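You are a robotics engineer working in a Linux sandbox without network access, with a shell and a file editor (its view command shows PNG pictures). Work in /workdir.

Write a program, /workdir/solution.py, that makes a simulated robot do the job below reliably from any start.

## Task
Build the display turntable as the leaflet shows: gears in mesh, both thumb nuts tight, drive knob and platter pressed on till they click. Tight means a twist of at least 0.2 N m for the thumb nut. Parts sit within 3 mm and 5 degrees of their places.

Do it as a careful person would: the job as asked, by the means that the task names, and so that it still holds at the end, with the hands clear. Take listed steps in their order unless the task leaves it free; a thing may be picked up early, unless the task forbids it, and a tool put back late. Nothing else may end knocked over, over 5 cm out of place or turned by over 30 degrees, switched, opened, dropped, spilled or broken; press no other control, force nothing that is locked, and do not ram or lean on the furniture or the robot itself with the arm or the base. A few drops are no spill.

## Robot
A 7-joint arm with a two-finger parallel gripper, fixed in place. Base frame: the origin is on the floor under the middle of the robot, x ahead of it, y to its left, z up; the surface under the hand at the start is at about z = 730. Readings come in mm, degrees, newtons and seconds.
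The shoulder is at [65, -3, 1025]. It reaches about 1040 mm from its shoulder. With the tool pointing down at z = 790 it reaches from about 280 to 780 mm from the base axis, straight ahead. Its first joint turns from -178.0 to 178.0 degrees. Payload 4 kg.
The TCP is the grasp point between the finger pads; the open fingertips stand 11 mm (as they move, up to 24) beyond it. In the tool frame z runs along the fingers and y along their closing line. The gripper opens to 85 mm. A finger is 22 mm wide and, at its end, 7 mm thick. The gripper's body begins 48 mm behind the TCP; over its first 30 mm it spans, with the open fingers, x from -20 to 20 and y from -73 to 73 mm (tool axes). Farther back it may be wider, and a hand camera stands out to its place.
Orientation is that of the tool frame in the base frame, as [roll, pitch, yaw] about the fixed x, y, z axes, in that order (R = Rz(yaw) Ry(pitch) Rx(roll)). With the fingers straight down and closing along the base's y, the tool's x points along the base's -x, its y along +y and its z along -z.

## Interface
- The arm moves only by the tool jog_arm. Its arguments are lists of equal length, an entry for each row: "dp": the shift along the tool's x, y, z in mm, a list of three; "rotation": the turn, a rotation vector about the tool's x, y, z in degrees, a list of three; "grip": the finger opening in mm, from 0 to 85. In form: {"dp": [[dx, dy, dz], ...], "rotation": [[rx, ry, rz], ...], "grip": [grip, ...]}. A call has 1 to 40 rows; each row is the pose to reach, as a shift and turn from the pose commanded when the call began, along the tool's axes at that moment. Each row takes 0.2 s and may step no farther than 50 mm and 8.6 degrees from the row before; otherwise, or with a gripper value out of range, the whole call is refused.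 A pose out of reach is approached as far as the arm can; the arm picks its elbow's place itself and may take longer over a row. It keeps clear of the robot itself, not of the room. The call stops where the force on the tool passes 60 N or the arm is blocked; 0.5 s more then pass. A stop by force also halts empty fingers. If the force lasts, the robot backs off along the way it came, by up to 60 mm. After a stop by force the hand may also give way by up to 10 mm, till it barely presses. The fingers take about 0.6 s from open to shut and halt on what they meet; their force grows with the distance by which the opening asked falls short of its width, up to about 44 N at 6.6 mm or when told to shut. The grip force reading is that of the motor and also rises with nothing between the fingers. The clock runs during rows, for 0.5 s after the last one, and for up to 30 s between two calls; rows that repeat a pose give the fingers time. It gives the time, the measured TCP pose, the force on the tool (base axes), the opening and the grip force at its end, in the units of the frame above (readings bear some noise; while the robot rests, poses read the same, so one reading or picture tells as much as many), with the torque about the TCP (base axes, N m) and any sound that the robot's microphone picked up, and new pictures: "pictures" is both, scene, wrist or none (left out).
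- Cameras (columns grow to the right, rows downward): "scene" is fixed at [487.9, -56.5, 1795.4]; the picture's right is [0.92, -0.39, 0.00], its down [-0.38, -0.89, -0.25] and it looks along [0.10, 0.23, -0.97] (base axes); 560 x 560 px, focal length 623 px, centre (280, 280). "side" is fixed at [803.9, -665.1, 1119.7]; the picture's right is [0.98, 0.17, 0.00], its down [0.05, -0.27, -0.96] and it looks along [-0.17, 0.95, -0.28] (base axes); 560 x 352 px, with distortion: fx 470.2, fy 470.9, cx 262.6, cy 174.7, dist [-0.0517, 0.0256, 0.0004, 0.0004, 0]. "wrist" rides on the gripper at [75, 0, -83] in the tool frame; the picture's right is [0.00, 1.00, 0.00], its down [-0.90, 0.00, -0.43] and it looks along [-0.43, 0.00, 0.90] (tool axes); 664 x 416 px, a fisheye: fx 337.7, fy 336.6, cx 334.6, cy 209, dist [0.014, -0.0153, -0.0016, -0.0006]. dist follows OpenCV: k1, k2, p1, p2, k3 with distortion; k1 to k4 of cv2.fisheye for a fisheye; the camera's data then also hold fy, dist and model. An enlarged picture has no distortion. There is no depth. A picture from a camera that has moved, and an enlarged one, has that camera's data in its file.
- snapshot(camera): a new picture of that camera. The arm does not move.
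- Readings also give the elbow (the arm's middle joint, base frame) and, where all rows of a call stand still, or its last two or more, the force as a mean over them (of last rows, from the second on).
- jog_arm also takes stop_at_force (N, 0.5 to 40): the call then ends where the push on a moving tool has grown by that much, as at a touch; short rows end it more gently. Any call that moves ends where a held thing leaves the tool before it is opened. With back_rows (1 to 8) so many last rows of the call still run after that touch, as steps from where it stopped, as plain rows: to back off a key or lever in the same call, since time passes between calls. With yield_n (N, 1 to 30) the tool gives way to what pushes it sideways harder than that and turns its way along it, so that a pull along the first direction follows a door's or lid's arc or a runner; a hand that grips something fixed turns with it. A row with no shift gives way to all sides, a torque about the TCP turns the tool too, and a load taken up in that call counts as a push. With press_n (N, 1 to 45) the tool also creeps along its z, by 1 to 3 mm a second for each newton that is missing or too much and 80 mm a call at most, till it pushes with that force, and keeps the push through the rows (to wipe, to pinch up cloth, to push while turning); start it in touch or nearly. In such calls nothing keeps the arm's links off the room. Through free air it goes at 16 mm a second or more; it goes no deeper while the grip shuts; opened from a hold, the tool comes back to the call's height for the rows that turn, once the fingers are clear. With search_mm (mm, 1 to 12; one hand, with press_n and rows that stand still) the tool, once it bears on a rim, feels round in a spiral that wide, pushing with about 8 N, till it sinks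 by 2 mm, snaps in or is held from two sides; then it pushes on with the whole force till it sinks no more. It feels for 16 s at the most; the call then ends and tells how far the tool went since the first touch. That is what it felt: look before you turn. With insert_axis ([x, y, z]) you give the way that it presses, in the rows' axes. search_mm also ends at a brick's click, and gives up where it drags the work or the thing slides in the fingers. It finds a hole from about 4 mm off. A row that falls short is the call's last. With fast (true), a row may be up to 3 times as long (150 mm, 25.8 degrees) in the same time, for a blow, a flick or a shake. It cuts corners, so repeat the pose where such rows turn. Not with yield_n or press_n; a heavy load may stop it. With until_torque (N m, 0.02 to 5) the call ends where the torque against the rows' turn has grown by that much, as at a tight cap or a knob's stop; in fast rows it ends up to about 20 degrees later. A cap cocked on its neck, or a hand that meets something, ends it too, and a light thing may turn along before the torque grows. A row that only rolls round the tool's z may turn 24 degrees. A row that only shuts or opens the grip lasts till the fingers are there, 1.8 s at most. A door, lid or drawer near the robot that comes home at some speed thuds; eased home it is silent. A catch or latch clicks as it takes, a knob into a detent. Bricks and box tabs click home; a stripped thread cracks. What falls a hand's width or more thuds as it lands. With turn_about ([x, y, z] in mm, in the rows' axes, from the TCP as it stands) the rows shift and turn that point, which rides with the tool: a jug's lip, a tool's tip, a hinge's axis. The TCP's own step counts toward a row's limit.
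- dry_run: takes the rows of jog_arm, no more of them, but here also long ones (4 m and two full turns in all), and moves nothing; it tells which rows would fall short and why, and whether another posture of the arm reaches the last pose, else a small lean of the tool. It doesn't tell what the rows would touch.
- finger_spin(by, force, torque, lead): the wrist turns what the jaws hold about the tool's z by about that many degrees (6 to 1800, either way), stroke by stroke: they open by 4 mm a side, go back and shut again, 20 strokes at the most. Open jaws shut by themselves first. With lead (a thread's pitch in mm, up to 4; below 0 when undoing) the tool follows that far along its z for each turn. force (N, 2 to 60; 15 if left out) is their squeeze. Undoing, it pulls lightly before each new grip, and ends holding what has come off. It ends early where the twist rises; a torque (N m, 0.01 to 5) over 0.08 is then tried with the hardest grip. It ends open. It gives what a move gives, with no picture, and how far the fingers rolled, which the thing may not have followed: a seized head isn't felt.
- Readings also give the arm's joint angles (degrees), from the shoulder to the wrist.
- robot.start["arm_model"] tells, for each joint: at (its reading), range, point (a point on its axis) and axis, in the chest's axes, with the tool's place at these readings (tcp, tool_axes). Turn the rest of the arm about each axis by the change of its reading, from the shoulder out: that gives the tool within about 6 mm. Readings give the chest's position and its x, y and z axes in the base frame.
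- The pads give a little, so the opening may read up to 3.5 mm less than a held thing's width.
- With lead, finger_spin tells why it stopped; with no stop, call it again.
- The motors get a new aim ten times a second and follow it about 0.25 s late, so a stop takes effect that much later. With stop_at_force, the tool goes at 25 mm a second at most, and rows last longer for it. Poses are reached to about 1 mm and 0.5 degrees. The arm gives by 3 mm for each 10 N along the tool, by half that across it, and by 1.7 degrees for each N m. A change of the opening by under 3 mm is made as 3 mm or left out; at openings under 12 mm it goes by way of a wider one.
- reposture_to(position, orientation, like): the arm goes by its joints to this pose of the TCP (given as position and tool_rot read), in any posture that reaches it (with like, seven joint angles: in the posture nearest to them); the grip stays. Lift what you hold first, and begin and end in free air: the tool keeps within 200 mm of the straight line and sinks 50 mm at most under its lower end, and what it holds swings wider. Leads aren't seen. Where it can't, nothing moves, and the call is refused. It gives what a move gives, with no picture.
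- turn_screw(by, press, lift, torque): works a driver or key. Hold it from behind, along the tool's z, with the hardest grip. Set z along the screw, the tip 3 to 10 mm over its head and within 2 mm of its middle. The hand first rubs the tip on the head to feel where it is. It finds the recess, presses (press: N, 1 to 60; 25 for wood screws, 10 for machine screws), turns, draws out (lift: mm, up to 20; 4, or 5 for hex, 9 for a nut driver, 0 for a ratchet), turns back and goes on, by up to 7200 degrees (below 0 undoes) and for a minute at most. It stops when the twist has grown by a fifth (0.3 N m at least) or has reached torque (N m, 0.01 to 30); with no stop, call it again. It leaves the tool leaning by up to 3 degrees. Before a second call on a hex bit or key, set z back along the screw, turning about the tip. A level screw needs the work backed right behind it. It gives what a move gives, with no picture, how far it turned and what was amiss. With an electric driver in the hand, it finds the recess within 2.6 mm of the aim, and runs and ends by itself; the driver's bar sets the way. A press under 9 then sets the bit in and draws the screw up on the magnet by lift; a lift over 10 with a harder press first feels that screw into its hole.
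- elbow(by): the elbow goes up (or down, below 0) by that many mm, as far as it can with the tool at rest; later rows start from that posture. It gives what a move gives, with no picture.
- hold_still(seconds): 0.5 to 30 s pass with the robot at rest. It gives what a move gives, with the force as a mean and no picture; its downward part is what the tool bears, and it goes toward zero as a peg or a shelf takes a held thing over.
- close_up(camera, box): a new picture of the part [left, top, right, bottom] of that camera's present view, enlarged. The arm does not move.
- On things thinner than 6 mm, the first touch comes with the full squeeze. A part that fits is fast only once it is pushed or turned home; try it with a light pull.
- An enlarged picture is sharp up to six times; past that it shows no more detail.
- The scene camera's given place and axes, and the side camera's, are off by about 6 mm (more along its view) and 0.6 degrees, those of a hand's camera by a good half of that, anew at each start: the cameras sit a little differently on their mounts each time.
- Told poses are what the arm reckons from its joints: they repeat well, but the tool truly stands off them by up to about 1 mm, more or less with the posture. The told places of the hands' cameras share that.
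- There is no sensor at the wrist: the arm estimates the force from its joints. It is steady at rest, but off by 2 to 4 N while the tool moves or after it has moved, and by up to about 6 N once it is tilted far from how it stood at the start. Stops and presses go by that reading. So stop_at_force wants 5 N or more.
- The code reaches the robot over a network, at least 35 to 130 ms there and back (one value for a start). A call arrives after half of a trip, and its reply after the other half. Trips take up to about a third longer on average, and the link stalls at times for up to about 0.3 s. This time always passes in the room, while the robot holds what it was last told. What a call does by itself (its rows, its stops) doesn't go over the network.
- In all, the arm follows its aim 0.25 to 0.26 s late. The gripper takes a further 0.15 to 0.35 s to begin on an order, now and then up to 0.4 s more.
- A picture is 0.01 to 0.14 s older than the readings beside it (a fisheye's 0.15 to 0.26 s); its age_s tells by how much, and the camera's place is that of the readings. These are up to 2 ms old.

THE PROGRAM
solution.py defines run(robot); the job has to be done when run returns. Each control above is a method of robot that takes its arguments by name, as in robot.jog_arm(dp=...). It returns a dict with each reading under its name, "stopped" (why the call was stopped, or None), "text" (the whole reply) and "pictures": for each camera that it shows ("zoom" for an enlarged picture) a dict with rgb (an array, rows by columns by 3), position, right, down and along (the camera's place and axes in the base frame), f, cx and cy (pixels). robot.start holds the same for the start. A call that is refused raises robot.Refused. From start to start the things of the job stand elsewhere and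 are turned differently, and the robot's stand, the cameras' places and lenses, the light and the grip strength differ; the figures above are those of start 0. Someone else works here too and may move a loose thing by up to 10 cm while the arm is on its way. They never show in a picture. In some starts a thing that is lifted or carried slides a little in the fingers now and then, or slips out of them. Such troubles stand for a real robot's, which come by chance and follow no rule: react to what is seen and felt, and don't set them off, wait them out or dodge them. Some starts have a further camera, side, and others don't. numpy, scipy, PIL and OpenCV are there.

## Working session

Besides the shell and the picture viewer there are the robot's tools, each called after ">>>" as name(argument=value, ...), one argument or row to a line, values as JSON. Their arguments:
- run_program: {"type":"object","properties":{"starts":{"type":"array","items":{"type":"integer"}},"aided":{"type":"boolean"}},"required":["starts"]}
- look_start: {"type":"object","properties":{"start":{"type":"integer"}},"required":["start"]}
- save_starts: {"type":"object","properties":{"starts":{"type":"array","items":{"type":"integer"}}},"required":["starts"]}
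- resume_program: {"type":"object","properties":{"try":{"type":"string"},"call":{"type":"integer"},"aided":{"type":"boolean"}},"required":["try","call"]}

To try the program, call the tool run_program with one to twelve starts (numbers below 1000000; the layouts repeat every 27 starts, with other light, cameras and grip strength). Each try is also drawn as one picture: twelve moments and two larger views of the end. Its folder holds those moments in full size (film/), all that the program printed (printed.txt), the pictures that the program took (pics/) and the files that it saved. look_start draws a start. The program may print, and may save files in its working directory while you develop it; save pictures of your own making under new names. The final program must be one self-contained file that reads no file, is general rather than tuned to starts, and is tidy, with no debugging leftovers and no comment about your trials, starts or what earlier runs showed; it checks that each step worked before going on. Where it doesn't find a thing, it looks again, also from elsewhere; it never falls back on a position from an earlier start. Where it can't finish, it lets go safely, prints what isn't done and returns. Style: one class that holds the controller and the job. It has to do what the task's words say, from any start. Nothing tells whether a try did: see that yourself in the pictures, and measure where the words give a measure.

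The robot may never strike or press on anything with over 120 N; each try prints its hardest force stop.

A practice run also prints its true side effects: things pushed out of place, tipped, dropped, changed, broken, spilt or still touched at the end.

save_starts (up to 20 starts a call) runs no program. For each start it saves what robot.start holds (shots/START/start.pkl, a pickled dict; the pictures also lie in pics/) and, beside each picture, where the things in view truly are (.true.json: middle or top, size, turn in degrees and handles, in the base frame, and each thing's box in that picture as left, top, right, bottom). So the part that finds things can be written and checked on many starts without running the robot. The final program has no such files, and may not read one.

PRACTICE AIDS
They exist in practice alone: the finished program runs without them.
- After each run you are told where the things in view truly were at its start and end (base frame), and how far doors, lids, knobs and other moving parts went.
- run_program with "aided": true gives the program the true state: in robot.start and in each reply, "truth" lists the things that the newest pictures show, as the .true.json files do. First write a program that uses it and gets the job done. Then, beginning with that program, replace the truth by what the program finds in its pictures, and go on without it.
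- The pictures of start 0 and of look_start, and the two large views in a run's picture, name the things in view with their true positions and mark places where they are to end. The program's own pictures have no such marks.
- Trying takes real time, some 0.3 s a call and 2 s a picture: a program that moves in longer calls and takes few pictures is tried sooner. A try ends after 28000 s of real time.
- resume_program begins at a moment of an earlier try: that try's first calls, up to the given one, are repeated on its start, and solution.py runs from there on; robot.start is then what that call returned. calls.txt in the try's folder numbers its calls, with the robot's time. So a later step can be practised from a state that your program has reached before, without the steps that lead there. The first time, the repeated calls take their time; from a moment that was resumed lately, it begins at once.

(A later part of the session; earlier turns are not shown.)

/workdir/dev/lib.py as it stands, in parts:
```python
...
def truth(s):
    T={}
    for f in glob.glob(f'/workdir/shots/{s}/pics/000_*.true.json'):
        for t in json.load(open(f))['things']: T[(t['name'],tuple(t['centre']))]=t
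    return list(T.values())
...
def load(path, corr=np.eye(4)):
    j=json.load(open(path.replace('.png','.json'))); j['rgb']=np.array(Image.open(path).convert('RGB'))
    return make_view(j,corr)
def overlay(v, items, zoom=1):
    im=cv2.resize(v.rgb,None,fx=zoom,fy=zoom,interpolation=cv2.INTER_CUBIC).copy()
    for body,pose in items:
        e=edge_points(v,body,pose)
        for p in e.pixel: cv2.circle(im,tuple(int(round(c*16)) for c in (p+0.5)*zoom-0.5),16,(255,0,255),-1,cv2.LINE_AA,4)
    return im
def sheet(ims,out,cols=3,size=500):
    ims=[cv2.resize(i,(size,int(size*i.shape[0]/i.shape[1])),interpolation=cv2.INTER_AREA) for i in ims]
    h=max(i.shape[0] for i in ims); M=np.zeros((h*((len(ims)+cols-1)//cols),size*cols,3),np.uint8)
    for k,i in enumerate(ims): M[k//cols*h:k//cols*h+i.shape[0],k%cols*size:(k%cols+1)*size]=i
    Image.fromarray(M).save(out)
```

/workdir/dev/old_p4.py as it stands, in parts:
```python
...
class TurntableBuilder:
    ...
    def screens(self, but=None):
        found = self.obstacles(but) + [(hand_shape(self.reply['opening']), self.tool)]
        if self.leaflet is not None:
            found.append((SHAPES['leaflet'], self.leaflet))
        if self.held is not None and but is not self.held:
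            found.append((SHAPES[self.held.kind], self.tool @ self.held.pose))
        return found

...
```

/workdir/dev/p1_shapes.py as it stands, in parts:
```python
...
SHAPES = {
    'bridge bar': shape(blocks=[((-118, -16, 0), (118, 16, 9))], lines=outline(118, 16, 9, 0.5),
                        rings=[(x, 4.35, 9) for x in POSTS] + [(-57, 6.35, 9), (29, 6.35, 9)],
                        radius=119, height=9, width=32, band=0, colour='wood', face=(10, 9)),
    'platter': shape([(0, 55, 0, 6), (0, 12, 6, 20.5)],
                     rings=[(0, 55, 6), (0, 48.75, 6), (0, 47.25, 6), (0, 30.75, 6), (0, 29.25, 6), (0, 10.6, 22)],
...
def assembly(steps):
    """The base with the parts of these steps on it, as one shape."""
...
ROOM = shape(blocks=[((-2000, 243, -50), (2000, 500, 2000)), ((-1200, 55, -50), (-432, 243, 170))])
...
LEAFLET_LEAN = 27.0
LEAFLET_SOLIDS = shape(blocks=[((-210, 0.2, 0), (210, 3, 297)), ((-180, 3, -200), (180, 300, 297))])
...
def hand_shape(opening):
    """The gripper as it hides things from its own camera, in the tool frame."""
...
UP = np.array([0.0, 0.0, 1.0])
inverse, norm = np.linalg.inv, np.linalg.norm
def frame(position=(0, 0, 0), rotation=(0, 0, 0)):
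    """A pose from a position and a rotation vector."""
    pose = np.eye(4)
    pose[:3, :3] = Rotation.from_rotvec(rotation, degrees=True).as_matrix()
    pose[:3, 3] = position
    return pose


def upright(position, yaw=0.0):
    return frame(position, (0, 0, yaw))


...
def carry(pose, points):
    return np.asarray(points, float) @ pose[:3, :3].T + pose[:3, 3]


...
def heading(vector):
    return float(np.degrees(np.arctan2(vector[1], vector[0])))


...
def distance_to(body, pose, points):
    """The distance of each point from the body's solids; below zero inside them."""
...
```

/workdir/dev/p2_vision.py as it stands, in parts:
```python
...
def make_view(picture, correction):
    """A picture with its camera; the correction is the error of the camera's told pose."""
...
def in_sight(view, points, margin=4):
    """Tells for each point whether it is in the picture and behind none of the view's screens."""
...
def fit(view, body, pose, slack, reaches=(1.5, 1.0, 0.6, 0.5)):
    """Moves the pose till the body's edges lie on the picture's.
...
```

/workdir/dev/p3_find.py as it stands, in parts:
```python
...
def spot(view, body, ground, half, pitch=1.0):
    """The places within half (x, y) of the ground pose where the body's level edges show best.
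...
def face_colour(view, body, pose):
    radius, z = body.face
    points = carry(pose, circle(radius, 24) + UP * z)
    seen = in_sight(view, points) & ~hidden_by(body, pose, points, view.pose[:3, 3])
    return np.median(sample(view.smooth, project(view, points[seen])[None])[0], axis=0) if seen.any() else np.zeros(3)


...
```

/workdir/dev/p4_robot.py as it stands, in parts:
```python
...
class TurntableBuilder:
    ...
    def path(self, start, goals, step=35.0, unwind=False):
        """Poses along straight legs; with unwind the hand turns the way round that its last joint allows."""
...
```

```bash
cd /workdir; sed -n 381,700p dev/p4_robot.py; cat dev/devhook.py; cat dev/lib.py; cat dev/e7.py; cat dev/e6.py
```

```text
                    return
                if self.go_and_face(place, distance, self.bearing(place) + turn):
                    self.look_around(place, 220, [kind for kind in SHAPES if self.missing(kind)])

    # ------------------------------------------------------------ picking up and putting down

    def grasp_pose(self, thing, yaw, tilt):
        """The tool pose that holds the part by its band, leaning towards yaw by tilt."""
        body, axis = SHAPES[thing.kind], thing.pose[:3, 2]
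        tool = frame(rotation=swing(UP, axis)) @ hand_pose((0, 0, 0), yaw, lean_towards(yaw, tilt))
        tip, gap = finger_reach(body.width), body.width / 2
        corners = carry(tool, [(x, y, tip) for x in (-11, 11) for y in (-gap - 8, gap + 8)])
        anchor = carry(tool, (-min(7.0, tilt / 4), 0, tip))
        tool[:3, 3] = carry(thing.pose, UP * (body.band + 1.8 + ((anchor - corners) @ axis).max())) - anchor
        return shifted(tool, UP * max(0.0, self.mat[2, 3] + 1.5 - (corners[:, 2] + tool[2, 3]).min()))

    def plan_grasp(self, thing, keep=None):
        """The best free grasp: along the part's axis if there is one, else leaning as little as it can."""
        body, bearing = SHAPES[thing.kind], self.bearing(thing.pose[:3, 3])
        if body.lines:
            options = [(heading(thing.pose[:3, 0]) + half, 0) for half in (0, 180)]
        else:
            options = [(bearing + turn, 0) for turn in range(-135, 136, 15)]
            options += [(bearing + turn, tilt) for tilt in range(8, 73, 4) for turn in range(-60, 61, 15)]
        best = None
        for yaw, tilt in options:
            cost = (tilt + 25 * (tilt > 0)) / 6 + abs(wrap(yaw - bearing)) / 60
            if keep is not None:
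                cost += (abs(wrap(yaw - keep.yaw)) + abs(tilt - keep.tilt)) / 15
            if best is not None and cost > best.cost:
                continue
            grasp = self.grasp_pose(thing, yaw, tilt)
            above = shifted(grasp, UP * (80 - tilt / 3) - grasp[:3, 2] * tilt * 0.7)
            if not (self.reachable(grasp) and self.reachable(above)):
                continue
            for spare in (16, 9):
                gap = self.clearance([grasp, shifted(grasp, UP * 25), above], body.width + spare, but=thing)
                total = cost + 0.3 * max(0, 16 - gap) + 2 * max(0, 6 - gap) + (16 - spare) / 5
                if gap > 1.5 and (best is None or total < best.cost):
                    best = SimpleNamespace(cost=total, yaw=yaw, tilt=tilt, grasp=grasp, above=above,
                                           opening=body.width + spare, gap=gap)
        if best is None:
            raise RuntimeError(f'there is no free grasp on the {thing.kind}')
        return best

    def approach(self, kind):
        """Takes the hand over a part of the kind and measures it there; gives the part and the grasp."""
        for _ in range(4):
            if not any(thing.kind == kind for thing in self.loose):
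                self.survey([kind], 3)
            things = [thing for thing in self.loose if thing.kind == kind]
            if not things:
                break
            thing = min(things, key=lambda thing: norm(thing.pose[:3, 3] - self.shoulder))
            plan = self.plan_grasp(thing)
            self.note('plan', kind, thing.pose, plan.yaw, plan.tilt, plan.gap, plan.opening)
            self.travel(plan.above, plan.opening)
            pose = self.measure_part(kind, [thing.pose] + resting_poses(SHAPES[kind], thing.pose, self.mat), 12, thing)
            if pose is None:
                self.forget(thing)
            else:
                thing.pose = pose
            self.look_around(thing.pose[:3, 3], 130,
                             [each for each in SHAPES if any(step.kind == each for step in STEPS[len(self.done):])])
            if any(other is thing for other in self.loose):
                return thing, self.plan_grasp(thing, plan)
        raise RuntimeError(f'the {kind} is not to be found')

    def pick(self, kind):
        """Picks up a part of the kind."""
        body = SHAPES[kind]
        thing, plan = self.approach(kind)
        if norm(rotation_of(inverse(self.aim) @ plan.above)) > 8:
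            self.travel(plan.above)
        self.line_to(shifted(plan.grasp, UP * 32), rest=0, grip=plan.opening)
        if not self.feel_to(plan.grasp, 4):
            raise RuntimeError(f'the fingers have met something at the {kind}')
        self.set_grip(0)
        if not -4.5 < self.reply['opening'] - body.width < 2.5:
            self.set_grip(plan.opening)
            raise RuntimeError(f'the fingers have not closed on the {kind}')
        self.held = SimpleNamespace(kind=kind, pose=inverse(self.tool) @ thing.pose)
        self.held.pose[1, 3] = 0
        self.forget(thing)
        lifted = shifted(plan.grasp, UP * 25)
        self.jog(self.path(self.aim, [lifted], 8) + self.path(lifted, [plan.above], 20) + [plan.above] * 2)
        self.measure_held()

    def holding(self, point, yaw):
        """The tool pose that has the held part upright with its foot at the point, turned to yaw."""
        return upright(point, yaw) @ inverse(self.held.pose)

    def part_yaw(self, hand_yaw):
        """The yaw of the held part, upright, when the hand's camera is towards hand_yaw."""
        return hand_yaw - yaw_and_lean(inverse(self.held.pose))[0]

    def let_go(self, spare=9.0):
        """Takes the load off the held part, opens the fingers and rises clear of it."""
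        width = SHAPES[self.held.kind].width
        self.line_to(self.tool, rest=1)
        self.held = None
        self.set_grip(width + spare)
        self.line_to(self.aloft(shifted(self.aim, UP * 30)), 15, rest=0)

    def put_down(self):
        """Stands the held part on a free place of the mat where the hand can take it from straight above."""
        body, best = SHAPES[self.held.kind], None
        margin = (body.radius, body.width) if body.lines else body.radius + 20
        for place in level_grid(self.mat, MAT_HALF - margin, 25.0).reshape(-1, 3):
            bearing = self.bearing(place)
            cost = abs(norm((place - self.shoulder)[:2]) - 640) / 30 + norm(place - self.tool[:3, 3]) / 60
            if best is not None and 30 - cost < best[0]:
                continue
            yaws = [heading(self.mat[:3, 0]) + half for half in (0, 180)] if body.lines else [self.part_yaw(bearing)]
            for goal in (self.holding(place, yaw) for yaw in yaws):
                if self.reachable(goal) and self.reachable(hand_pose(place + UP * 115, bearing), 15):
                    gap = self.clearance([goal], body.width + 16)
                    if gap > 4 and (best is None or min(gap, 30) - cost > best[0]):
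                        best = min(gap, 30) - cost, goal
        if best is None:
            raise RuntimeError(f'there is no free place for the {self.held.kind}')
        self.travel(shifted(best[1], UP * 30))
        self.feel_to(shifted(best[1], -UP * 2), 2)
        thing = SimpleNamespace(kind=self.held.kind, pose=self.tool @ self.held.pose)
        self.note('put down', thing.pose)
        self.let_go(16)
        self.loose.append(thing)

    def fetch(self, kind):
        """Ends with a part of the kind square in the fingers; one that had to be taken aslant is taken anew."""
        for _ in range(3):
            if self.held is None:
                self.pick(kind)
            if tilt_of(frame(rotation=(180, 0, 0)) @ self.held.pose) < 6:
                return
            self.put_down()
        raise RuntimeError(f'the {kind} does not sit square in the fingers')

    # ------------------------------------------------------------ building

    def place_of(self, step, z):
        return carry(self.base, (step.x, 0, z))

    def plan_insertion(self, step):
        """The yaw of the held part at which the hand has the most room to set it on and let it go."""
        body = SHAPES[step.kind]
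        if body.lines:
            return heading(self.base[:3, 0])
        best = None
        for turn in range(-105, 106, 15):
            yaw = self.part_yaw(self.facing() + turn)
            poses = [self.holding(self.place_of(step, z), yaw) for z in (step.seat, step.mouth + 20)]
            if all(self.reachable(pose, 2) for pose in poses):
                merit = min(self.clearance(poses, body.width + 9, cargo=False), 6) - abs(turn) / 60
                if best is None or merit > best[0]:
                    best = merit, yaw
        if best is None:
            raise RuntimeError(f'the place of the {step.kind} is out of reach')
        return best[1]

    def meshing_yaw(self, step, view, yaw):
        """The yaw nearest to the given one at which the held gear's teeth fall between its neighbour's."""
        if step.kind not in TEETH or not self.fitted:
            return yaw
        mate, line = self.fitted[-1], heading(self.base[:3, 0])
        phase, clarity = tooth_phase(view, mate.kind, upright(self.place_of(mate, mate.seat)))
        self.note('mate', phase, clarity)
        teeth = TEETH[step.kind]
        meshed = line + 180 / teeth - (phase - line - 180) * TEETH[mate.kind] / teeth
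        return yaw + wrap(meshed - yaw, 360 / teeth) if clarity > 0.3 else yaw

    def set_on(self, step):
        """Lowers the held part onto its pin, post or shaft till it rests there."""
        body, yaw = SHAPES[step.kind], self.plan_insertion(step)
        height = max(FLY_HEIGHT, step.mouth + 20)
        over = self.holding(self.place_of(step, height), yaw)
        back = level(self.facing()) * 55 if body.lines else level(yaw_and_lean(over)[0]) * max(55, body.radius + 20)
        self.travel(shifted(over, -back))
        self.measure_held()
        view = self.measure_base(step)
        yaw = heading(self.base[:3, 0]) if body.lines else self.meshing_yaw(step, view, yaw)
        self.line_to(self.holding(self.place_of(step, height - 8), yaw), rest=0)
        self.line_to(self.holding(self.place_of(step, step.mouth + 6), yaw), 10, rest=3)
        self.measure_held()
        self.note('hover', inverse(self.base) @ self.tool @ self.held.pose)
        self.clicked = False
        nudges = list(circle(1.3, 4)) + list(circle(2.4, 6))
        nudge, z = np.zeros(3), step.mouth + 6
        for _ in range(len(nudges)):
            self.line_to(self.holding(self.place_of(step, z) + nudge, yaw))
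            self.feel_to(self.holding(self.place_of(step, step.rest - 2.5) + nudge, yaw), 1.5)
            z = carry(inverse(self.base) @ self.tool, self.held.pose[:3, 3])[2]
            self.note('down', inverse(self.base) @ self.tool @ self.held.pose)
            if z < step.rest + 1.8:
                return
            if z > step.mouth - 3:
                nudge = nudges.pop(0)
            elif step.kind in TEETH:
                yaw += 110 / TEETH[step.kind]
            z += 3
        raise RuntimeError(f'the {step.kind} does not go on')

    def press_home(self, step):
        """Presses the held part straight down till it clicks."""
        start, idle = self.tool.copy(), self.reply['force'][2]
        for _ in range(20):
            if self.clicked or self.reply['force'][2] - idle > MOST_PUSH - 5:
                break
            drift = (self.tool - start)[:3, 3] * (1, 1, 0)
            self.line_to(shifted(self.aim, -drift - UP * 2.5), 1.5)
        self.line_to(shifted(start, UP * (self.tool - start)[2, 3]), 5)
        if not self.clicked:
            raise RuntimeError(f'the {step.kind} has not clicked')

    def sits_in_place(self, step):
        """Looks whether the part sits on its place; one that lies there amiss is noted as a loose part."""
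        body = SHAPES[step.kind]
        others = [other for other in self.fitted if other is not step]
        self.fitted = others + [step]
        self.travel(self.aloft(hand_pose(self.place_of(step, 70) - level(self.facing()) * 45, self.facing())))
        self.fitted = others
        heights = {step.seat, step.rest, step.seat + 7, step.mouth}
        pose = self.measure_part(step.kind, [self.base @ frame((step.x, 0, z)) for z in sorted(heights)], 3)
        if pose is None:
            return False
        x, y, z = carry(inverse(self.base), pose[:3, 3])
        if (np.hypot(x - step.x, y) < 2.5 and z < step.rest + 2.5 and tilt_of(pose) < 5
                and (self.clicked or step.kind not in PUSH_FITS)):
            self.fitted.append(step)
            return True
        self.loose.append(SimpleNamespace(kind=step.kind, pose=pose))
        return False

    def twist_on_nut(self):
        """Grips the nut and turns it on a little; gives the twist that this takes."""
        opening = self.grip
        self.set_grip(0)
        before = self.reply['torque'][2]
        self.jog([self.aim @ upright((0, 0, 0), turn) for turn in (0.5, 1, 1.5, 2, 2, 2)])
        during = self.reply['torque'][2]
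        self.set_grip(opening)
        return during - (before + self.reply['torque'][2]) / 2

    def tighten(self, step):
        """Spins the nut down its post till it is tight."""
        width, turned, torque = SHAPES[step.kind].width, 0.0, NUT_TWIST

        def around_nut(yaw, lift=0.0):
            foot = max(step.rest - turned / 360 * THREAD_PITCH, step.seat)
            return hand_pose(self.place_of(step, foot + 3.3 + finger_reach(width) + lift), yaw)

        self.measure_base(step)
        self.travel(around_nut(self.facing(), 25), width + 10)
        if not self.feel_to(around_nut(self.facing()), 4):
            raise RuntimeError('the fingers have met something at the thumb nut')
        for _ in range(7):
            reply = self.read(self.robot.finger_spin(by=1800, torque=torque, lead=0.8 * THREAD_PITCH))
            self.aim, self.grip = self.tool.copy(), reply['opening']
            turned += reply['fingers rolled']
            if reply['stopped']:
                twist = self.twist_on_nut()
                self.note('twist', twist, turned)
                if twist > LEAST_NUT_TWIST:
                    return
                torque = min(torque + 0.05, 0.5)
            self.line_to(around_nut(yaw_and_lean(self.aim)[0]))
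        raise RuntimeError('the thumb nut does not get tight')

    def carry_out(self, step):
        """Gets the step's part onto its place and fastens it there."""
        self.clicked = False
        for attempt in range(ATTEMPTS):
            try:
                if not (attempt and self.held is None and self.sits_in_place(step)):
                    self.fetch(step.kind)
                    self.set_on(step)
                    if step.kind in PUSH_FITS:
                        self.press_home(step)
                    self.let_go()
                    if not self.sits_in_place(step):
                        raise RuntimeError(f'the {step.kind} does not sit in its place')
                if step.kind == 'thumb nut':
                    self.tighten(step)
                self.done.append(step)
                return
            except RuntimeError as trouble:
                print(f'{trouble}; trying again')
                self.line_to(self.aloft(self.aim), 10)
        raise RuntimeError(f'giving up on the {step.kind}')

    def withdraw(self):
        """Puts down what the hand still holds and takes the hand clear of everything."""
        if self.held is not None:
            self.put_down()
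        if self.mat is not None:
            self.line_to(self.aloft(self.aim), 15, rest=0)
            self.travel(hand_pose(carry(self.mat, (0, -170, 200)), self.bearing(self.mat[:3, 3])))

    def build(self):
        try:
            self.find_bench()
            self.calibrate()
            self.measure_leaflet()
            self.survey(list(SHAPES), 1)
            for step in STEPS:
                self.carry_out(step)
        except (RuntimeError, self.robot.Refused) as trouble:
            print(f'Stopped: {trouble}.')
        self.withdraw()
        undone = [step.kind for step in STEPS[len(self.done):]]
        print('Not done: ' + ', '.join(undone) if undone else 'The turntable is built.')


def run(robot):
    TurntableBuilder(robot).build()


import pickle as _pk
def _fmt(x):
    if isinstance(x, SimpleNamespace) and hasattr(x, 'support'):
        return f'<{_fmt(x.pose)} sup {x.support:.2f} n {x.count}>'
    if isinstance(x, np.ndarray) and x.shape == (4, 4):
        z = x[:3, 2] * np.sign(x[2, 2])
        return f'({x[0,3]:.2f} {x[1,3]:.2f} {x[2,3]:.2f} | yaw {heading(x[:3,0]):.2f} tip {np.degrees(z[0]):.2f} {np.degrees(z[1]):.2f})'
    if isinstance(x, (float, np.floating)): return f'{x:.2f}'
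    if isinstance(x, np.ndarray): return str(np.round(x, 2).tolist())
    return str(x)
_STD = ('clock','position','tool_rot','force','torque','opening','grasp_force','joint angles','elbow','chest position','chest axes','mean force',"joints allow a turn about the tool's z of",'stops so far','strokes')
class _Spy:
    def __init__(s, robot):
        s._r = robot; s.start = robot.start; s.Refused = robot.Refused; s.n = 0; s.truth = robot.start.get('truth')
    def __getattr__(s, name):
        def call(**kw):
            r = getattr(s._r, name)(**kw); s.n += 1; s.last = r.get('pictures')
            if r.get('truth'): s.truth = r['truth']
            if 'position' in r:
                extra = [l for l in r['text'].split('\n') if l.split(':')[0] not in _STD]
                opt = {k: (len(v) if k == 'dp' else v[-1] if k == 'grip' else v) for k, v in kw.items() if k != 'rotation'}
                print(f"  #{s.n} {name} {' '.join(f'{k}={_fmt(v)}' for k, v in opt.items())} -> {r['position']} F{r['force']} Tz{r['torque'][2]} w{r['opening']} q{np.round(r['joint angles']).astype(int).tolist()} t{r['clock']}", extra or '')
            return r
        return call
def _note(self, *a): print(f'[{self.robot.n}]', *[_fmt(x) for x in a])
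TurntableBuilder.note = _note
def run(robot):
    TurntableBuilder(_Spy(robot)).build()
import json,glob,pickle,sys,time
import numpy as np
_src=''.join(open(f'/workdir/dev/{f}').read() for f in ('p1_shapes.py','p2_vision.py','p3_find.py') if glob.glob(f'/workdir/dev/{f}'))
exec(compile(_src,'lib','exec'))
def start(s): return pickle.load(open(f'/workdir/shots/{s}/start.pkl','rb'))
def truth(s):
    T={}
    for f in glob.glob(f'/workdir/shots/{s}/pics/000_*.true.json'):
        for t in json.load(open(f))['things']: T[(t['name'],tuple(t['centre']))]=t
    return list(T.values())
from PIL import Image
def load(path, corr=np.eye(4)):
    j=json.load(open(path.replace('.png','.json'))); j['rgb']=np.array(Image.open(path).convert('RGB'))
    return make_view(j,corr)
def overlay(v, items, zoom=1):
    im=cv2.resize(v.rgb,None,fx=zoom,fy=zoom,interpolation=cv2.INTER_CUBIC).copy()
    for body,pose in items:
        e=edge_points(v,body,pose)
        for p in e.pixel: cv2.circle(im,tuple(int(round(c*16)) for c in (p+0.5)*zoom-0.5),16,(255,0,255),-1,cv2.LINE_AA,4)
    return im
def sheet(ims,out,cols=3,size=500):
    ims=[cv2.resize(i,(size,int(size*i.shape[0]/i.shape[1])),interpolation=cv2.INTER_AREA) for i in ims]
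    h=max(i.shape[0] for i in ims); M=np.zeros((h*((len(ims)+cols-1)//cols),size*cols,3),np.uint8)
    for k,i in enumerate(ims): M[k//cols*h:k//cols*h+i.shape[0],k%cols*size:(k%cols+1)*size]=i
    Image.fromarray(M).save(out)
def run(robot):
    b = TurntableBuilder(_Spy(robot))
    b.find_bench(); b.calibrate(); b.measure_leaflet()
    for x,y in SURVEY_PLACES:
        place=carry(b.mat,(x,y,0))
        if b.go_and_face(place,270,b.bearing(place)):
            v=b.snapshot(); b.note('survey',b.tool)
            _pk.dump(dict(pic=b.robot.last,corr=b.corrections['wrist'],mat=b.mat,leaflet=b.leaflet,base=b.base,tool=b.tool,opening=b.reply['opening'],place=place),open(f'survey_{x}_{y}.pkl','wb'))
def run(robot):
    b = TurntableBuilder(_Spy(robot))
    b.lenses = {'wrist': b.robot.snapshot(camera='wrist')['pictures']['wrist'], 'scene': b.robot.snapshot(camera='scene')['pictures']['scene']}
    b.corrections['wrist'] = frame((1.45,2.91,-12.08),(0.03,0.02,-0.30))
    b.base = upright((646.5,270.5,732.16),150); b.mat_z=732.16
    b.leaflet = upright((738,448,732), -45) @ frame((0, -96.5, 0), (-27, 0, 0))
    b.fitted=[(k,frame((PINS[k],0,14))) for k in PINS]+[('spacer',frame((x,0,12))) for x in POSTS]+[('bridge bar',frame((0,0,35))),('thumb nut',frame((-103,0,45)))]
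    S=lambda k,x,y: SimpleNamespace(kind=k,pose=upright((x,y,732)))
    b.loose=[S('thumb nut',641,88),S('drive knob',779,5),S('platter',887,126),S('model mount',721,92)]
    b.grip=36
    print(b.robot.start.keys())
    def spin(**kw):
        b.read(b.robot.finger_spin(**kw)); b.aim=b.tool.copy(); b.grip=36
        b.note('spun', inverse(b.base) @ b.tool); print(b.reply['text']); print([k for k in b.reply])
    yaw=b.facing()
    at=lambda x,z,yaw: hand_pose(carry(b.base,(x,0,z)),yaw)
    b.line_to(at(-103,130,yaw)); b.line_to(at(-103,48+finger_reach(26),yaw),step=8,stop_at_force=8)
    spin(by=720,torque=0.35,lead=1.25)
    b.robot.close_up(camera='wrist',box=[250,100,420,300])
    # own test of the twist
    b.set_grip(0); b.read(b.robot.hold_still(seconds=0.5)); print(b.reply['torque'])
    for k in range(4):
        b.jog([b.aim@upright((0,0,0),a) for a in np.arange(1,3)*0.25],until_torque=0.3); print(b.reply['torque'], b.reply['tool_rot'])
    b.set_grip(36); print(b.reply['torque'], b.reply['tool_rot'])
    b.line_to(shifted(b.aim, UP*70), step=15)
    def tool_for(x, z, yaw, dx=0):
        t = hand_pose((0,0,0), yaw); t = frame(rotation=swing((t @ b.held.pose)[:3,2], UP)) @ t
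        return shifted(t, carry(b.base, (x,0,z)) - (t @ b.held.pose)[:3,3] - level(yaw)*dx)
    def bring(kind, x, mouth, seat, force=8, dx=55):
        thing = [t for t in b.loose if t.kind == kind][0]
        plan=b.pick(thing)
        if plan.tilt>0:
            b.measure_held()
            spot=np.array([480,300,732.2]); yw=b.bearing(spot)
            t=hand_pose((0,0,0),yw,lean_towards(yw,plan.tilt)); t = frame(rotation=swing((t @ b.held.pose)[:3,2], UP)) @ t
            t=shifted(t, spot-(t@b.held.pose)[:3,3])
            b.travel(shifted(t,UP*10)); b.line_to(shifted(t,-UP*1),step=1.5,rest=1,stop_at_force=8)
            thing=SimpleNamespace(kind=kind,pose=b.tool@b.held.pose); b.set_grip(plan.opening); b.held=None; b.loose.append(thing)
            b.line_to(shifted(b.aim,UP*50-b.aim[:3,2]*20))
            b.pick(thing)
        b.travel(tool_for(x, mouth+25, yaw, dx))
        b.measure_held(); b.measure_base(0, 140)
        b.line_to(tool_for(x,mouth+15, yaw), rest=0)
        b.line_to(tool_for(x,mouth+4, yaw), step=10, rest=3)
        b.note('hover', inverse(b.base) @ b.tool @ b.held.pose)
        b.line_to(tool_for(x,seat, yaw), step=1.5, rest=1, stop_at_force=force)
        b.note('down', inverse(b.base) @ b.tool @ b.held.pose); print(b.reply['text'])
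    def release(kind, x, seat):
        b.set_grip(SHAPES[kind].grip_width+9); b.held=None; b.fitted.append((kind, frame((x,0,seat))))
        b.line_to(shifted(b.aim, UP*70), step=15)
    bring('thumb nut', 103, 57, 45)
    spin(by=1800,torque=0.35,lead=1.25,force=10)
    spin(by=1800,torque=0.35,lead=1.0,force=10)
    b.line_to(at(103,47+finger_reach(26),yaw_and_lean(b.aim)[0]))
    spin(by=1800,torque=0.35,lead=0.5,force=10)
    release('thumb nut',103,44)
    for kind,x,mouth,dx in (('drive knob',-57,58,55),('platter',29,58,85)):
        bring(kind,x,mouth,44,dx=dx)
        for k in range(9):
            b.jog([shifted(b.aim,-UP*0.75),shifted(b.aim,-UP*1.5)]+[shifted(b.aim,-UP*1.5)]*2)
            b.note('press', inverse(b.base) @ b.tool @ b.held.pose, b.reply['force'])
            if b.reply['force'][2]>35: break
        print([k for k in b.reply])
        b.measure_held()
        b.line_to(shifted(b.tool,UP*0.0))
        release(kind,x,47)
    bring('model mount',29,69,48)
    release('model mount',29,53)
    b.robot.snapshot(camera='wrist'); b.robot.close_up(camera='side',box=[150,150,400,350])
```

```bash
cd /workdir; ls runs; ls runs/010_start2 runs/010_start2/* | head -60; python3 -c "
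import sys; sys.path.insert(0,'dev')
import lib
for t in lib.truth(2): print(t)
"
```

```text
002_start0
003_start0
004_start0
005_start0
006_start0
007_start0
008_start0
009_start0
010_start11
010_start18
010_start2
010_start4
runs/010_start2/calls.txt
runs/010_start2/film.png
runs/010_start2/printed.txt
runs/010_start2/solution.py
runs/010_start2/survey_-230_-120.pkl
runs/010_start2/survey_-290_90.pkl
runs/010_start2/survey_0_-180.pkl
runs/010_start2/survey_230_-120.pkl
runs/010_start2/survey_290_90.pkl

runs/010_start2:
calls.txt
film
film.png
pics
printed.txt
solution.py
survey_-230_-120.pkl
survey_-290_90.pkl
survey_0_-180.pkl
survey_230_-120.pkl
survey_290_90.pkl

runs/010_start2/film:
00_0s.png
01_0s.png
02_1s.png
03_6s.png
04_15s.png
05_23s.png
06_23s.png
07_30s.png
08_38s.png
09_46s.png
10_51s.png
11_55s.png

runs/010_start2/pics:
000_scene.json
000_scene.png
000_side.json
000_side.png
000_wrist.json
000_wrist.png
001_scene.json
001_scene.png
002_scene.json
002_scene.png
003_zoom.json
003_zoom.png
006_zoom.json
006_zoom.png
008_zoom.json
008_zoom.png
011_zoom.json
011_zoom.png
013_zoom.json
013_zoom.png
016_zoom.json
016_zoom.png
{'name': 'turntable base', 'centre': [451.0, 238.0, 760.0], 'size': [250.0, 90.0, 57.0], 'yaw': -42.0, 'tilt': 0, 'foot_top_z': [732.0, 789.0], 'box': [217, 223, 362, 307]}
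{'name': 'red gear', 'centre': [280.0, 261.0, 754.0], 'size': [35.0, 35.0, 44.0], 'yaw': 110.0, 'tilt': 0, 'foot_top_z': [732.0, 776.0], 'box': [221, 327, 241, 347]}
{'name': 'yellow gear', 'centre': [299.0, 155.0, 742.0], 'size': [45.0, 45.0, 20.0], 'yaw': 120.0, 'tilt': 0, 'foot_top_z': [732.0, 752.0], 'box': [275, 345, 301, 370]}
{'name': 'white gear', 'centre': [278.0, 421.0, 754.0], 'size': [65.0, 65.0, 44.0], 'yaw': -72.0, 'tilt': 0, 'foot_top_z': [732.0, 776.0], 'box': [136, 278, 173, 313]}
{'name': 'bridge bar', 'centre': [408.0, 158.0, 736.0], 'size': [236.0, 32.0, 9.0], 'yaw': -45.0, 'tilt': 0, 'foot_top_z': [732.0, 741.0], 'box': [251, 279, 382, 331]}
{'name': 'spacer', 'centre': [210.0, 360.0, 743.0], 'size': [18.0, 18.0, 23.0], 'yaw': -171.0, 'tilt': 0, 'foot_top_z': [732.0, 755.0], 'box': [155, 337, 168, 350]}
{'name': 'spacer', 'centre': [382.0, 563.0, 743.0], 'size': [18.0, 18.0, 23.0], 'yaw': 134.0, 'tilt': 0, 'foot_top_z': [732.0, 755.0], 'box': [115, 206, 127, 220]}
{'name': 'model mount', 'centre': [754.0, 155.0, 765.0], 'size': [32.0, 32.0, 66.0], 'yaw': 93.0, 'tilt': 0, 'foot_top_z': [732.0, 798.0], 'box': [393, 139, 412, 166]}
{'name': 'thumb nut', 'centre': [513.0, 38.0, 738.0], 'size': [26.0, 26.0, 13.0], 'yaw': 23.0, 'tilt': 0, 'foot_top_z': [732.0, 745.0], 'box': [394, 280, 410, 295]}
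{'name': 'thumb nut', 'centre': [618.0, -97.0, 736.0], 'size': [26.0, 26.0, 13.0], 'yaw': 8.0, 'tilt': 0, 'foot_top_z': [730.0, 743.0], 'box': [485, 267, 501, 283]}
{'name': 'drive knob', 'centre': [584.0, -1.0, 742.0], 'size': [36.0, 36.0, 20.0], 'yaw': 101.0, 'tilt': 0, 'foot_top_z': [732.0, 752.0], 'box': [427, 255, 449, 276]}
{'name': 'platter', 'centre': [693.0, 58.0, 743.0], 'size': [110.0, 110.0, 22.0], 'yaw': -119.0, 'tilt': 0, 'foot_top_z': [732.0, 754.0], 'box': [407, 181, 453, 232]}
{'name': 'leaflet', 'centre': [597.0, 377.0, 865.0], 'size': [420.0, 193.0, 265.0], 'yaw': -45.0, 'tilt': 0, 'foot_top_z': [732.0, 997.0], 'box': [117, 28, 382, 240]}
```

```bash
cd /workdir; cat > dev/t2.py <<'EOF'
import sys; sys.path.insert(0,'dev')
from lib import *
import lib
def views(s):
    for f in sorted(glob.glob(f'runs/010_start{s}/survey_*.pkl')):
        d=pickle.load(open(f,'rb'))
        v=make_view(d['pic']['wrist'],d['corr'])
        v.screens=[(assembly([]),d['base']),(LEAFLET_SOLIDS,d['leaflet']@frame(rotation=(-LEAFLET_LEAN,0,0))),(ROOM,d['mat']),(hand_shape(d['opening']),d['tool'])]
        yield f,d,v
if __name__=='__main__':
  for s in map(int,sys.argv[1:]):
    T=truth(s); ims=[]
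    for f,d,v in views(s):
        ground=upright((*d['place'][:2],d['mat'][2,3]),heading(d['mat'][:3,0])); items=[]
        t0=time.time()
        for kind,body in SHAPES.items():
            c=spot(v,body,ground,(220,220),2.5 if body.lines else 1.0)[:8]
            tr=[np.array(t['centre'][:2]) for t in T if t['name']==kind]
            inview=[p for p in tr if np.abs(carry(inverse(ground),[*p,732])[:2]).max()<220 and in_sight(v,np.array([[*p,740.]]))[0]]
            hit=[False]*len(inview); out=[]
            for rank,(m,pose) in enumerate(c):
                mid=carry(pose,[UP*5])
                if min(distance_to(*o,mid)[0] for o in v.screens[:3])<body.width/4: continue
                seen=fit(v,body,pose,(3,3,0,0,0,1 if body.lines else 0),(2,1.5,1))
                dist=min(norm(p-seen.pose[:2,3]) for p in tr)
                for i,p in enumerate(inview):
                    if norm(p-seen.pose[:2,3])<5: hit[i]=True
                if dist<5 or seen.support>0.55:
                    out.append(f"{'T' if dist<5 else 'f'}#{rank} m{m:.2f} s{seen.support:.2f} {face_colour(v,body,seen.pose).astype(int).tolist()}")
                if seen.support>0.6: items.append((body,seen.pose))
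            if out or not all(hit): print(s,f.split('survey_')[1][:-4],kind,'MISS' if not all(hit) else '',' | '.join(out))
        print('time',round(time.time()-t0,1))
        ims.append(overlay(v,items,2))
    sheet(ims,f'pics/t2_{s}.png',2,900)
EOF
python3 dev/t2.py 2
```

```text
2 -230_-120 bridge bar  f#0 m0.59 s0.71 [232, 174, 104]
2 -230_-120 white gear  T#1 m0.44 s0.30 [229, 215, 193] | f#2 m0.42 s0.67 [179, 74, 60]
2 -230_-120 yellow gear  f#0 m0.56 s0.66 [121, 113, 104]
2 -230_-120 red gear  T#0 m0.51 s0.80 [181, 76, 61]
2 -230_-120 thumb nut  f#1 m0.41 s0.57 [136, 57, 45]
2 -230_-120 spacer  T#0 m0.77 s0.95 [121, 113, 104]
time 3.2
2 -290_90 white gear  T#0 m0.56 s0.71 [229, 217, 190]
2 -290_90 yellow gear  f#0 m0.41 s0.67 [81, 74, 69]
2 -290_90 thumb nut  f#2 m0.31 s0.62 [194, 178, 165]
2 -290_90 spacer  T#0 m0.64 s0.92 [81, 74, 68]
time 3.0
2 0_-180 bridge bar  T#0 m0.86 s1.00 [253, 197, 126] | f#1 m0.63 s0.67 [253, 232, 162]
2 0_-180 white gear  f#6 m0.38 s0.66 [234, 124, 106]
2 0_-180 yellow gear  T#0 m0.65 s0.67 [254, 254, 199]
2 0_-180 red gear  T#2 m0.45 s0.83 [233, 124, 106]
2 0_-180 thumb nut  T#0 m0.77 s0.90 [254, 252, 117]
time 3.4
2 230_-120 drive knob  T#0 m0.80 s0.89 [132, 157, 223]
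2 230_-120 thumb nut  T#0 m0.83 s0.80 [254, 253, 253] | T#1 m0.76 s0.92 [253, 253, 229]
time 3.1
2 290_90 platter  T#0 m0.75 s0.65 [110, 100, 94]
2 290_90 model mount  T#0 m0.85 s0.90 [206, 188, 168]
2 290_90 spacer  f#0 m0.72 s0.57 [188, 176, 162]
time 3.0
```

View /workdir/pics/t2_2.png

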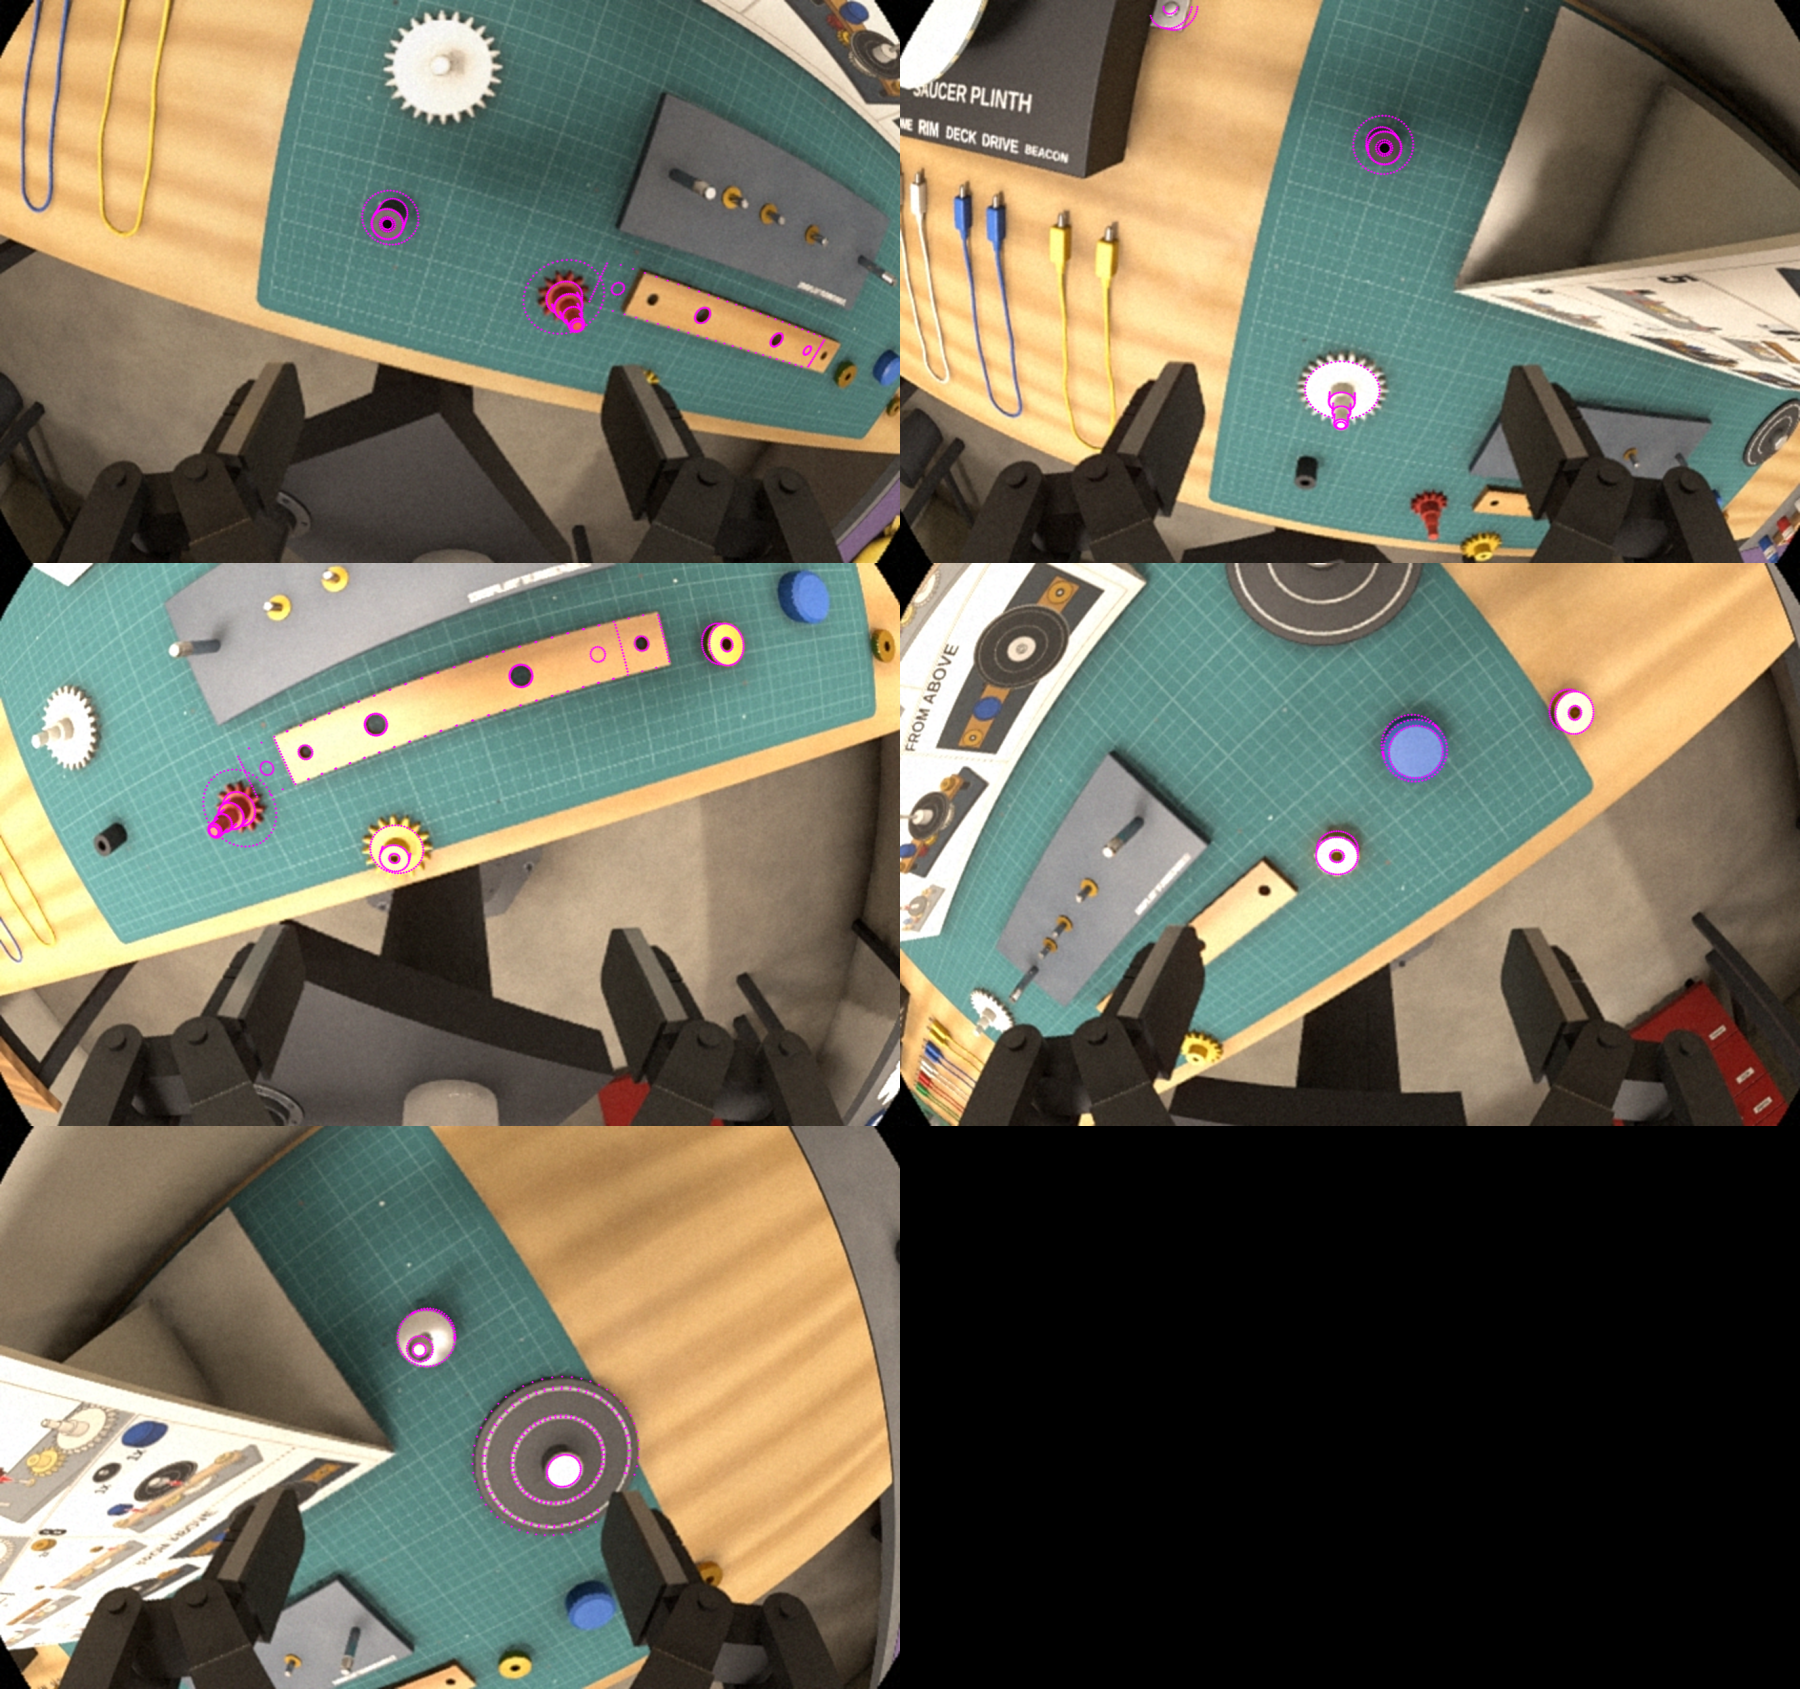

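```bash
cd /workdir; python3 dev/t2.py 4 11 18 | grep -v time
```

```text
4 -230_-120 bridge bar  T#0 m0.58 s1.00 [225, 169, 105]
4 -230_-120 yellow gear  T#0 m0.67 s0.71 [253, 245, 159] | f#1 m0.56 s0.68 [114, 110, 105] | f#2 m0.52 s0.57 [124, 117, 112]
4 -230_-120 red gear  T#1 m0.52 s0.74 [189, 103, 93]
4 -230_-120 spacer  T#0 m0.75 s0.95 [125, 117, 112] | T#1 m0.73 s0.99 [114, 110, 105]
4 -290_90 bridge bar  f#1 m0.38 s0.57 [84, 130, 127]
4 -290_90 white gear MISS f#1 m0.41 s0.72 [149, 64, 54]
4 -290_90 yellow gear  f#0 m0.46 s0.73 [107, 102, 98] | f#1 m0.42 s0.66 [139, 56, 47]
4 -290_90 red gear  T#0 m0.46 s0.88 [150, 64, 54] | f#2 m0.42 s0.58 [92, 29, 21]
4 -290_90 spacer  T#0 m0.67 s0.94 [108, 102, 98] | f#3 m0.47 s0.64 [138, 54, 45]
4 0_-180 bridge bar  T#0 m0.82 s1.00 [252, 206, 147] | f#1 m0.61 s0.67 [231, 177, 119]
4 0_-180 platter  T#0 m0.75 s0.66 [67, 63, 60]
4 230_-120 platter  T#0 m0.68 s0.99 [103, 97, 93]
4 230_-120 drive knob  T#0 m0.79 s0.90 [111, 138, 202]
4 230_-120 model mount  T#0 m0.72 s0.88 [178, 167, 156]
4 290_90 bridge bar  f#6 m0.36 s0.59 [79, 76, 67]
4 290_90 platter  T#0 m0.72 s0.70 [103, 97, 93]
4 290_90 yellow gear  f#3 m0.43 s0.58 [117, 112, 104]
4 290_90 model mount MISS 
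4 290_90 thumb nut  T#0 m0.90 s1.00 [189, 139, 41] | T#1 m0.86 s0.89 [253, 235, 124]
11 -230_-120 white gear  T#1 m0.49 s0.78 [162, 153, 131]
11 -230_-120 yellow gear  T#0 m0.75 s0.89 [248, 242, 135] | f#1 m0.54 s0.56 [118, 114, 105] | f#3 m0.39 s0.56 [161, 152, 131]
11 -230_-120 red gear  f#1 m0.48 s0.59 [162, 153, 131]
11 -230_-120 spacer  T#0 m0.75 s0.95 [118, 114, 105] | T#3 m0.64 s1.00 [68, 67, 61] | f#5 m0.49 s0.59 [170, 160, 139]
11 -290_90 white gear  T#0 m0.54 s0.70 [224, 223, 207] | f#2 m0.48 s0.58 [166, 158, 133] | f#4 m0.39 s0.56 [199, 128, 114]
11 -290_90 yellow gear  f#0 m0.56 s0.73 [120, 121, 113] | f#1 m0.54 s0.80 [87, 88, 83]
11 -290_90 red gear  T#2 m0.47 s0.75 [199, 126, 112] | f#3 m0.44 s0.56 [166, 157, 133]
11 -290_90 model mount  f#1 m0.46 s0.61 [93, 146, 139]
11 -290_90 spacer  T#0 m0.75 s1.00 [121, 121, 113] | T#1 m0.73 s0.97 [87, 88, 82] | f#7 m0.38 s0.58 [130, 73, 65]
11 0_-180 bridge bar  T#0 m0.85 s1.00 [229, 185, 120] | f#1 m0.62 s0.67 [237, 195, 130]
11 0_-180 white gear  f#1 m0.49 s0.57 [171, 161, 134]
11 0_-180 yellow gear  f#0 m0.59 s0.61 [122, 121, 111]
11 0_-180 thumb nut  T#0 m0.74 s1.00 [186, 142, 41]
11 0_-180 spacer  T#0 m0.75 s0.97 [123, 121, 111] | f#5 m0.51 s0.56 [173, 168, 142]
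11 230_-120 thumb nut  T#0 m0.91 s0.81 [247, 254, 254] | T#1 m0.78 s0.93 [239, 195, 70]
11 290_90 yellow gear  f#1 m0.43 s0.56 [162, 153, 134]
11 290_90 drive knob  T#0 m0.73 s0.97 [72, 102, 161] | f#3 m0.43 s0.56 [80, 78, 71]
11 290_90 model mount  T#0 m0.74 s0.88 [231, 227, 213]
11 290_90 thumb nut  T#0 m0.72 s0.96 [236, 189, 65]
18 -230_-120 white gear MISS f#2 m0.42 s0.59 [164, 72, 63]
18 -230_-120 yellow gear  T#0 m0.58 s0.93 [190, 147, 68] | f#1 m0.57 s0.70 [78, 72, 69]
18 -230_-120 red gear  T#1 m0.47 s0.81 [166, 73, 64]
18 -230_-120 spacer  T#0 m0.70 s0.97 [78, 72, 69]
18 -290_90 bridge bar  f#2 m0.38 s0.57 [70, 104, 105]
18 -290_90 white gear MISS 
18 -290_90 yellow gear  T#0 m0.75 s0.94 [248, 216, 103]
18 -290_90 spacer  T#1 m0.68 s0.99 [77, 72, 70]
18 0_-180 bridge bar  T#0 m0.82 s1.00 [223, 168, 118] | f#1 m0.62 s0.66 [223, 169, 116]
18 0_-180 white gear  f#2 m0.43 s0.61 [92, 29, 23] | f#4 m0.42 s0.67 [182, 91, 82]
18 0_-180 yellow gear  T#0 m0.71 s0.95 [250, 240, 148] | f#1 m0.54 s0.67 [119, 113, 111]
18 0_-180 red gear  f#2 m0.46 s0.62 [93, 29, 22] | T#3 m0.45 s0.85 [182, 90, 81]
18 0_-180 model mount  f#7 m0.41 s0.57 [244, 223, 110]
18 0_-180 thumb nut  T#0 m0.70 s0.96 [208, 152, 48]
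18 0_-180 spacer  f#0 m0.71 s0.62 [251, 242, 150] | T#1 m0.67 s0.93 [120, 113, 110]
18 230_-120 platter  T#0 m0.76 s0.98 [99, 91, 89]
18 230_-120 drive knob  T#0 m0.74 s0.86 [79, 105, 172]
18 230_-120 thumb nut  T#0 m0.76 s0.97 [176, 126, 37] | T#2 m0.66 s0.93 [199, 144, 45]
18 290_90 platter  T#0 m0.76 s0.93 [83, 77, 76]
18 290_90 model mount MISS 
18 290_90 spacer  f#7 m0.28 s0.66 [71, 96, 95]
```

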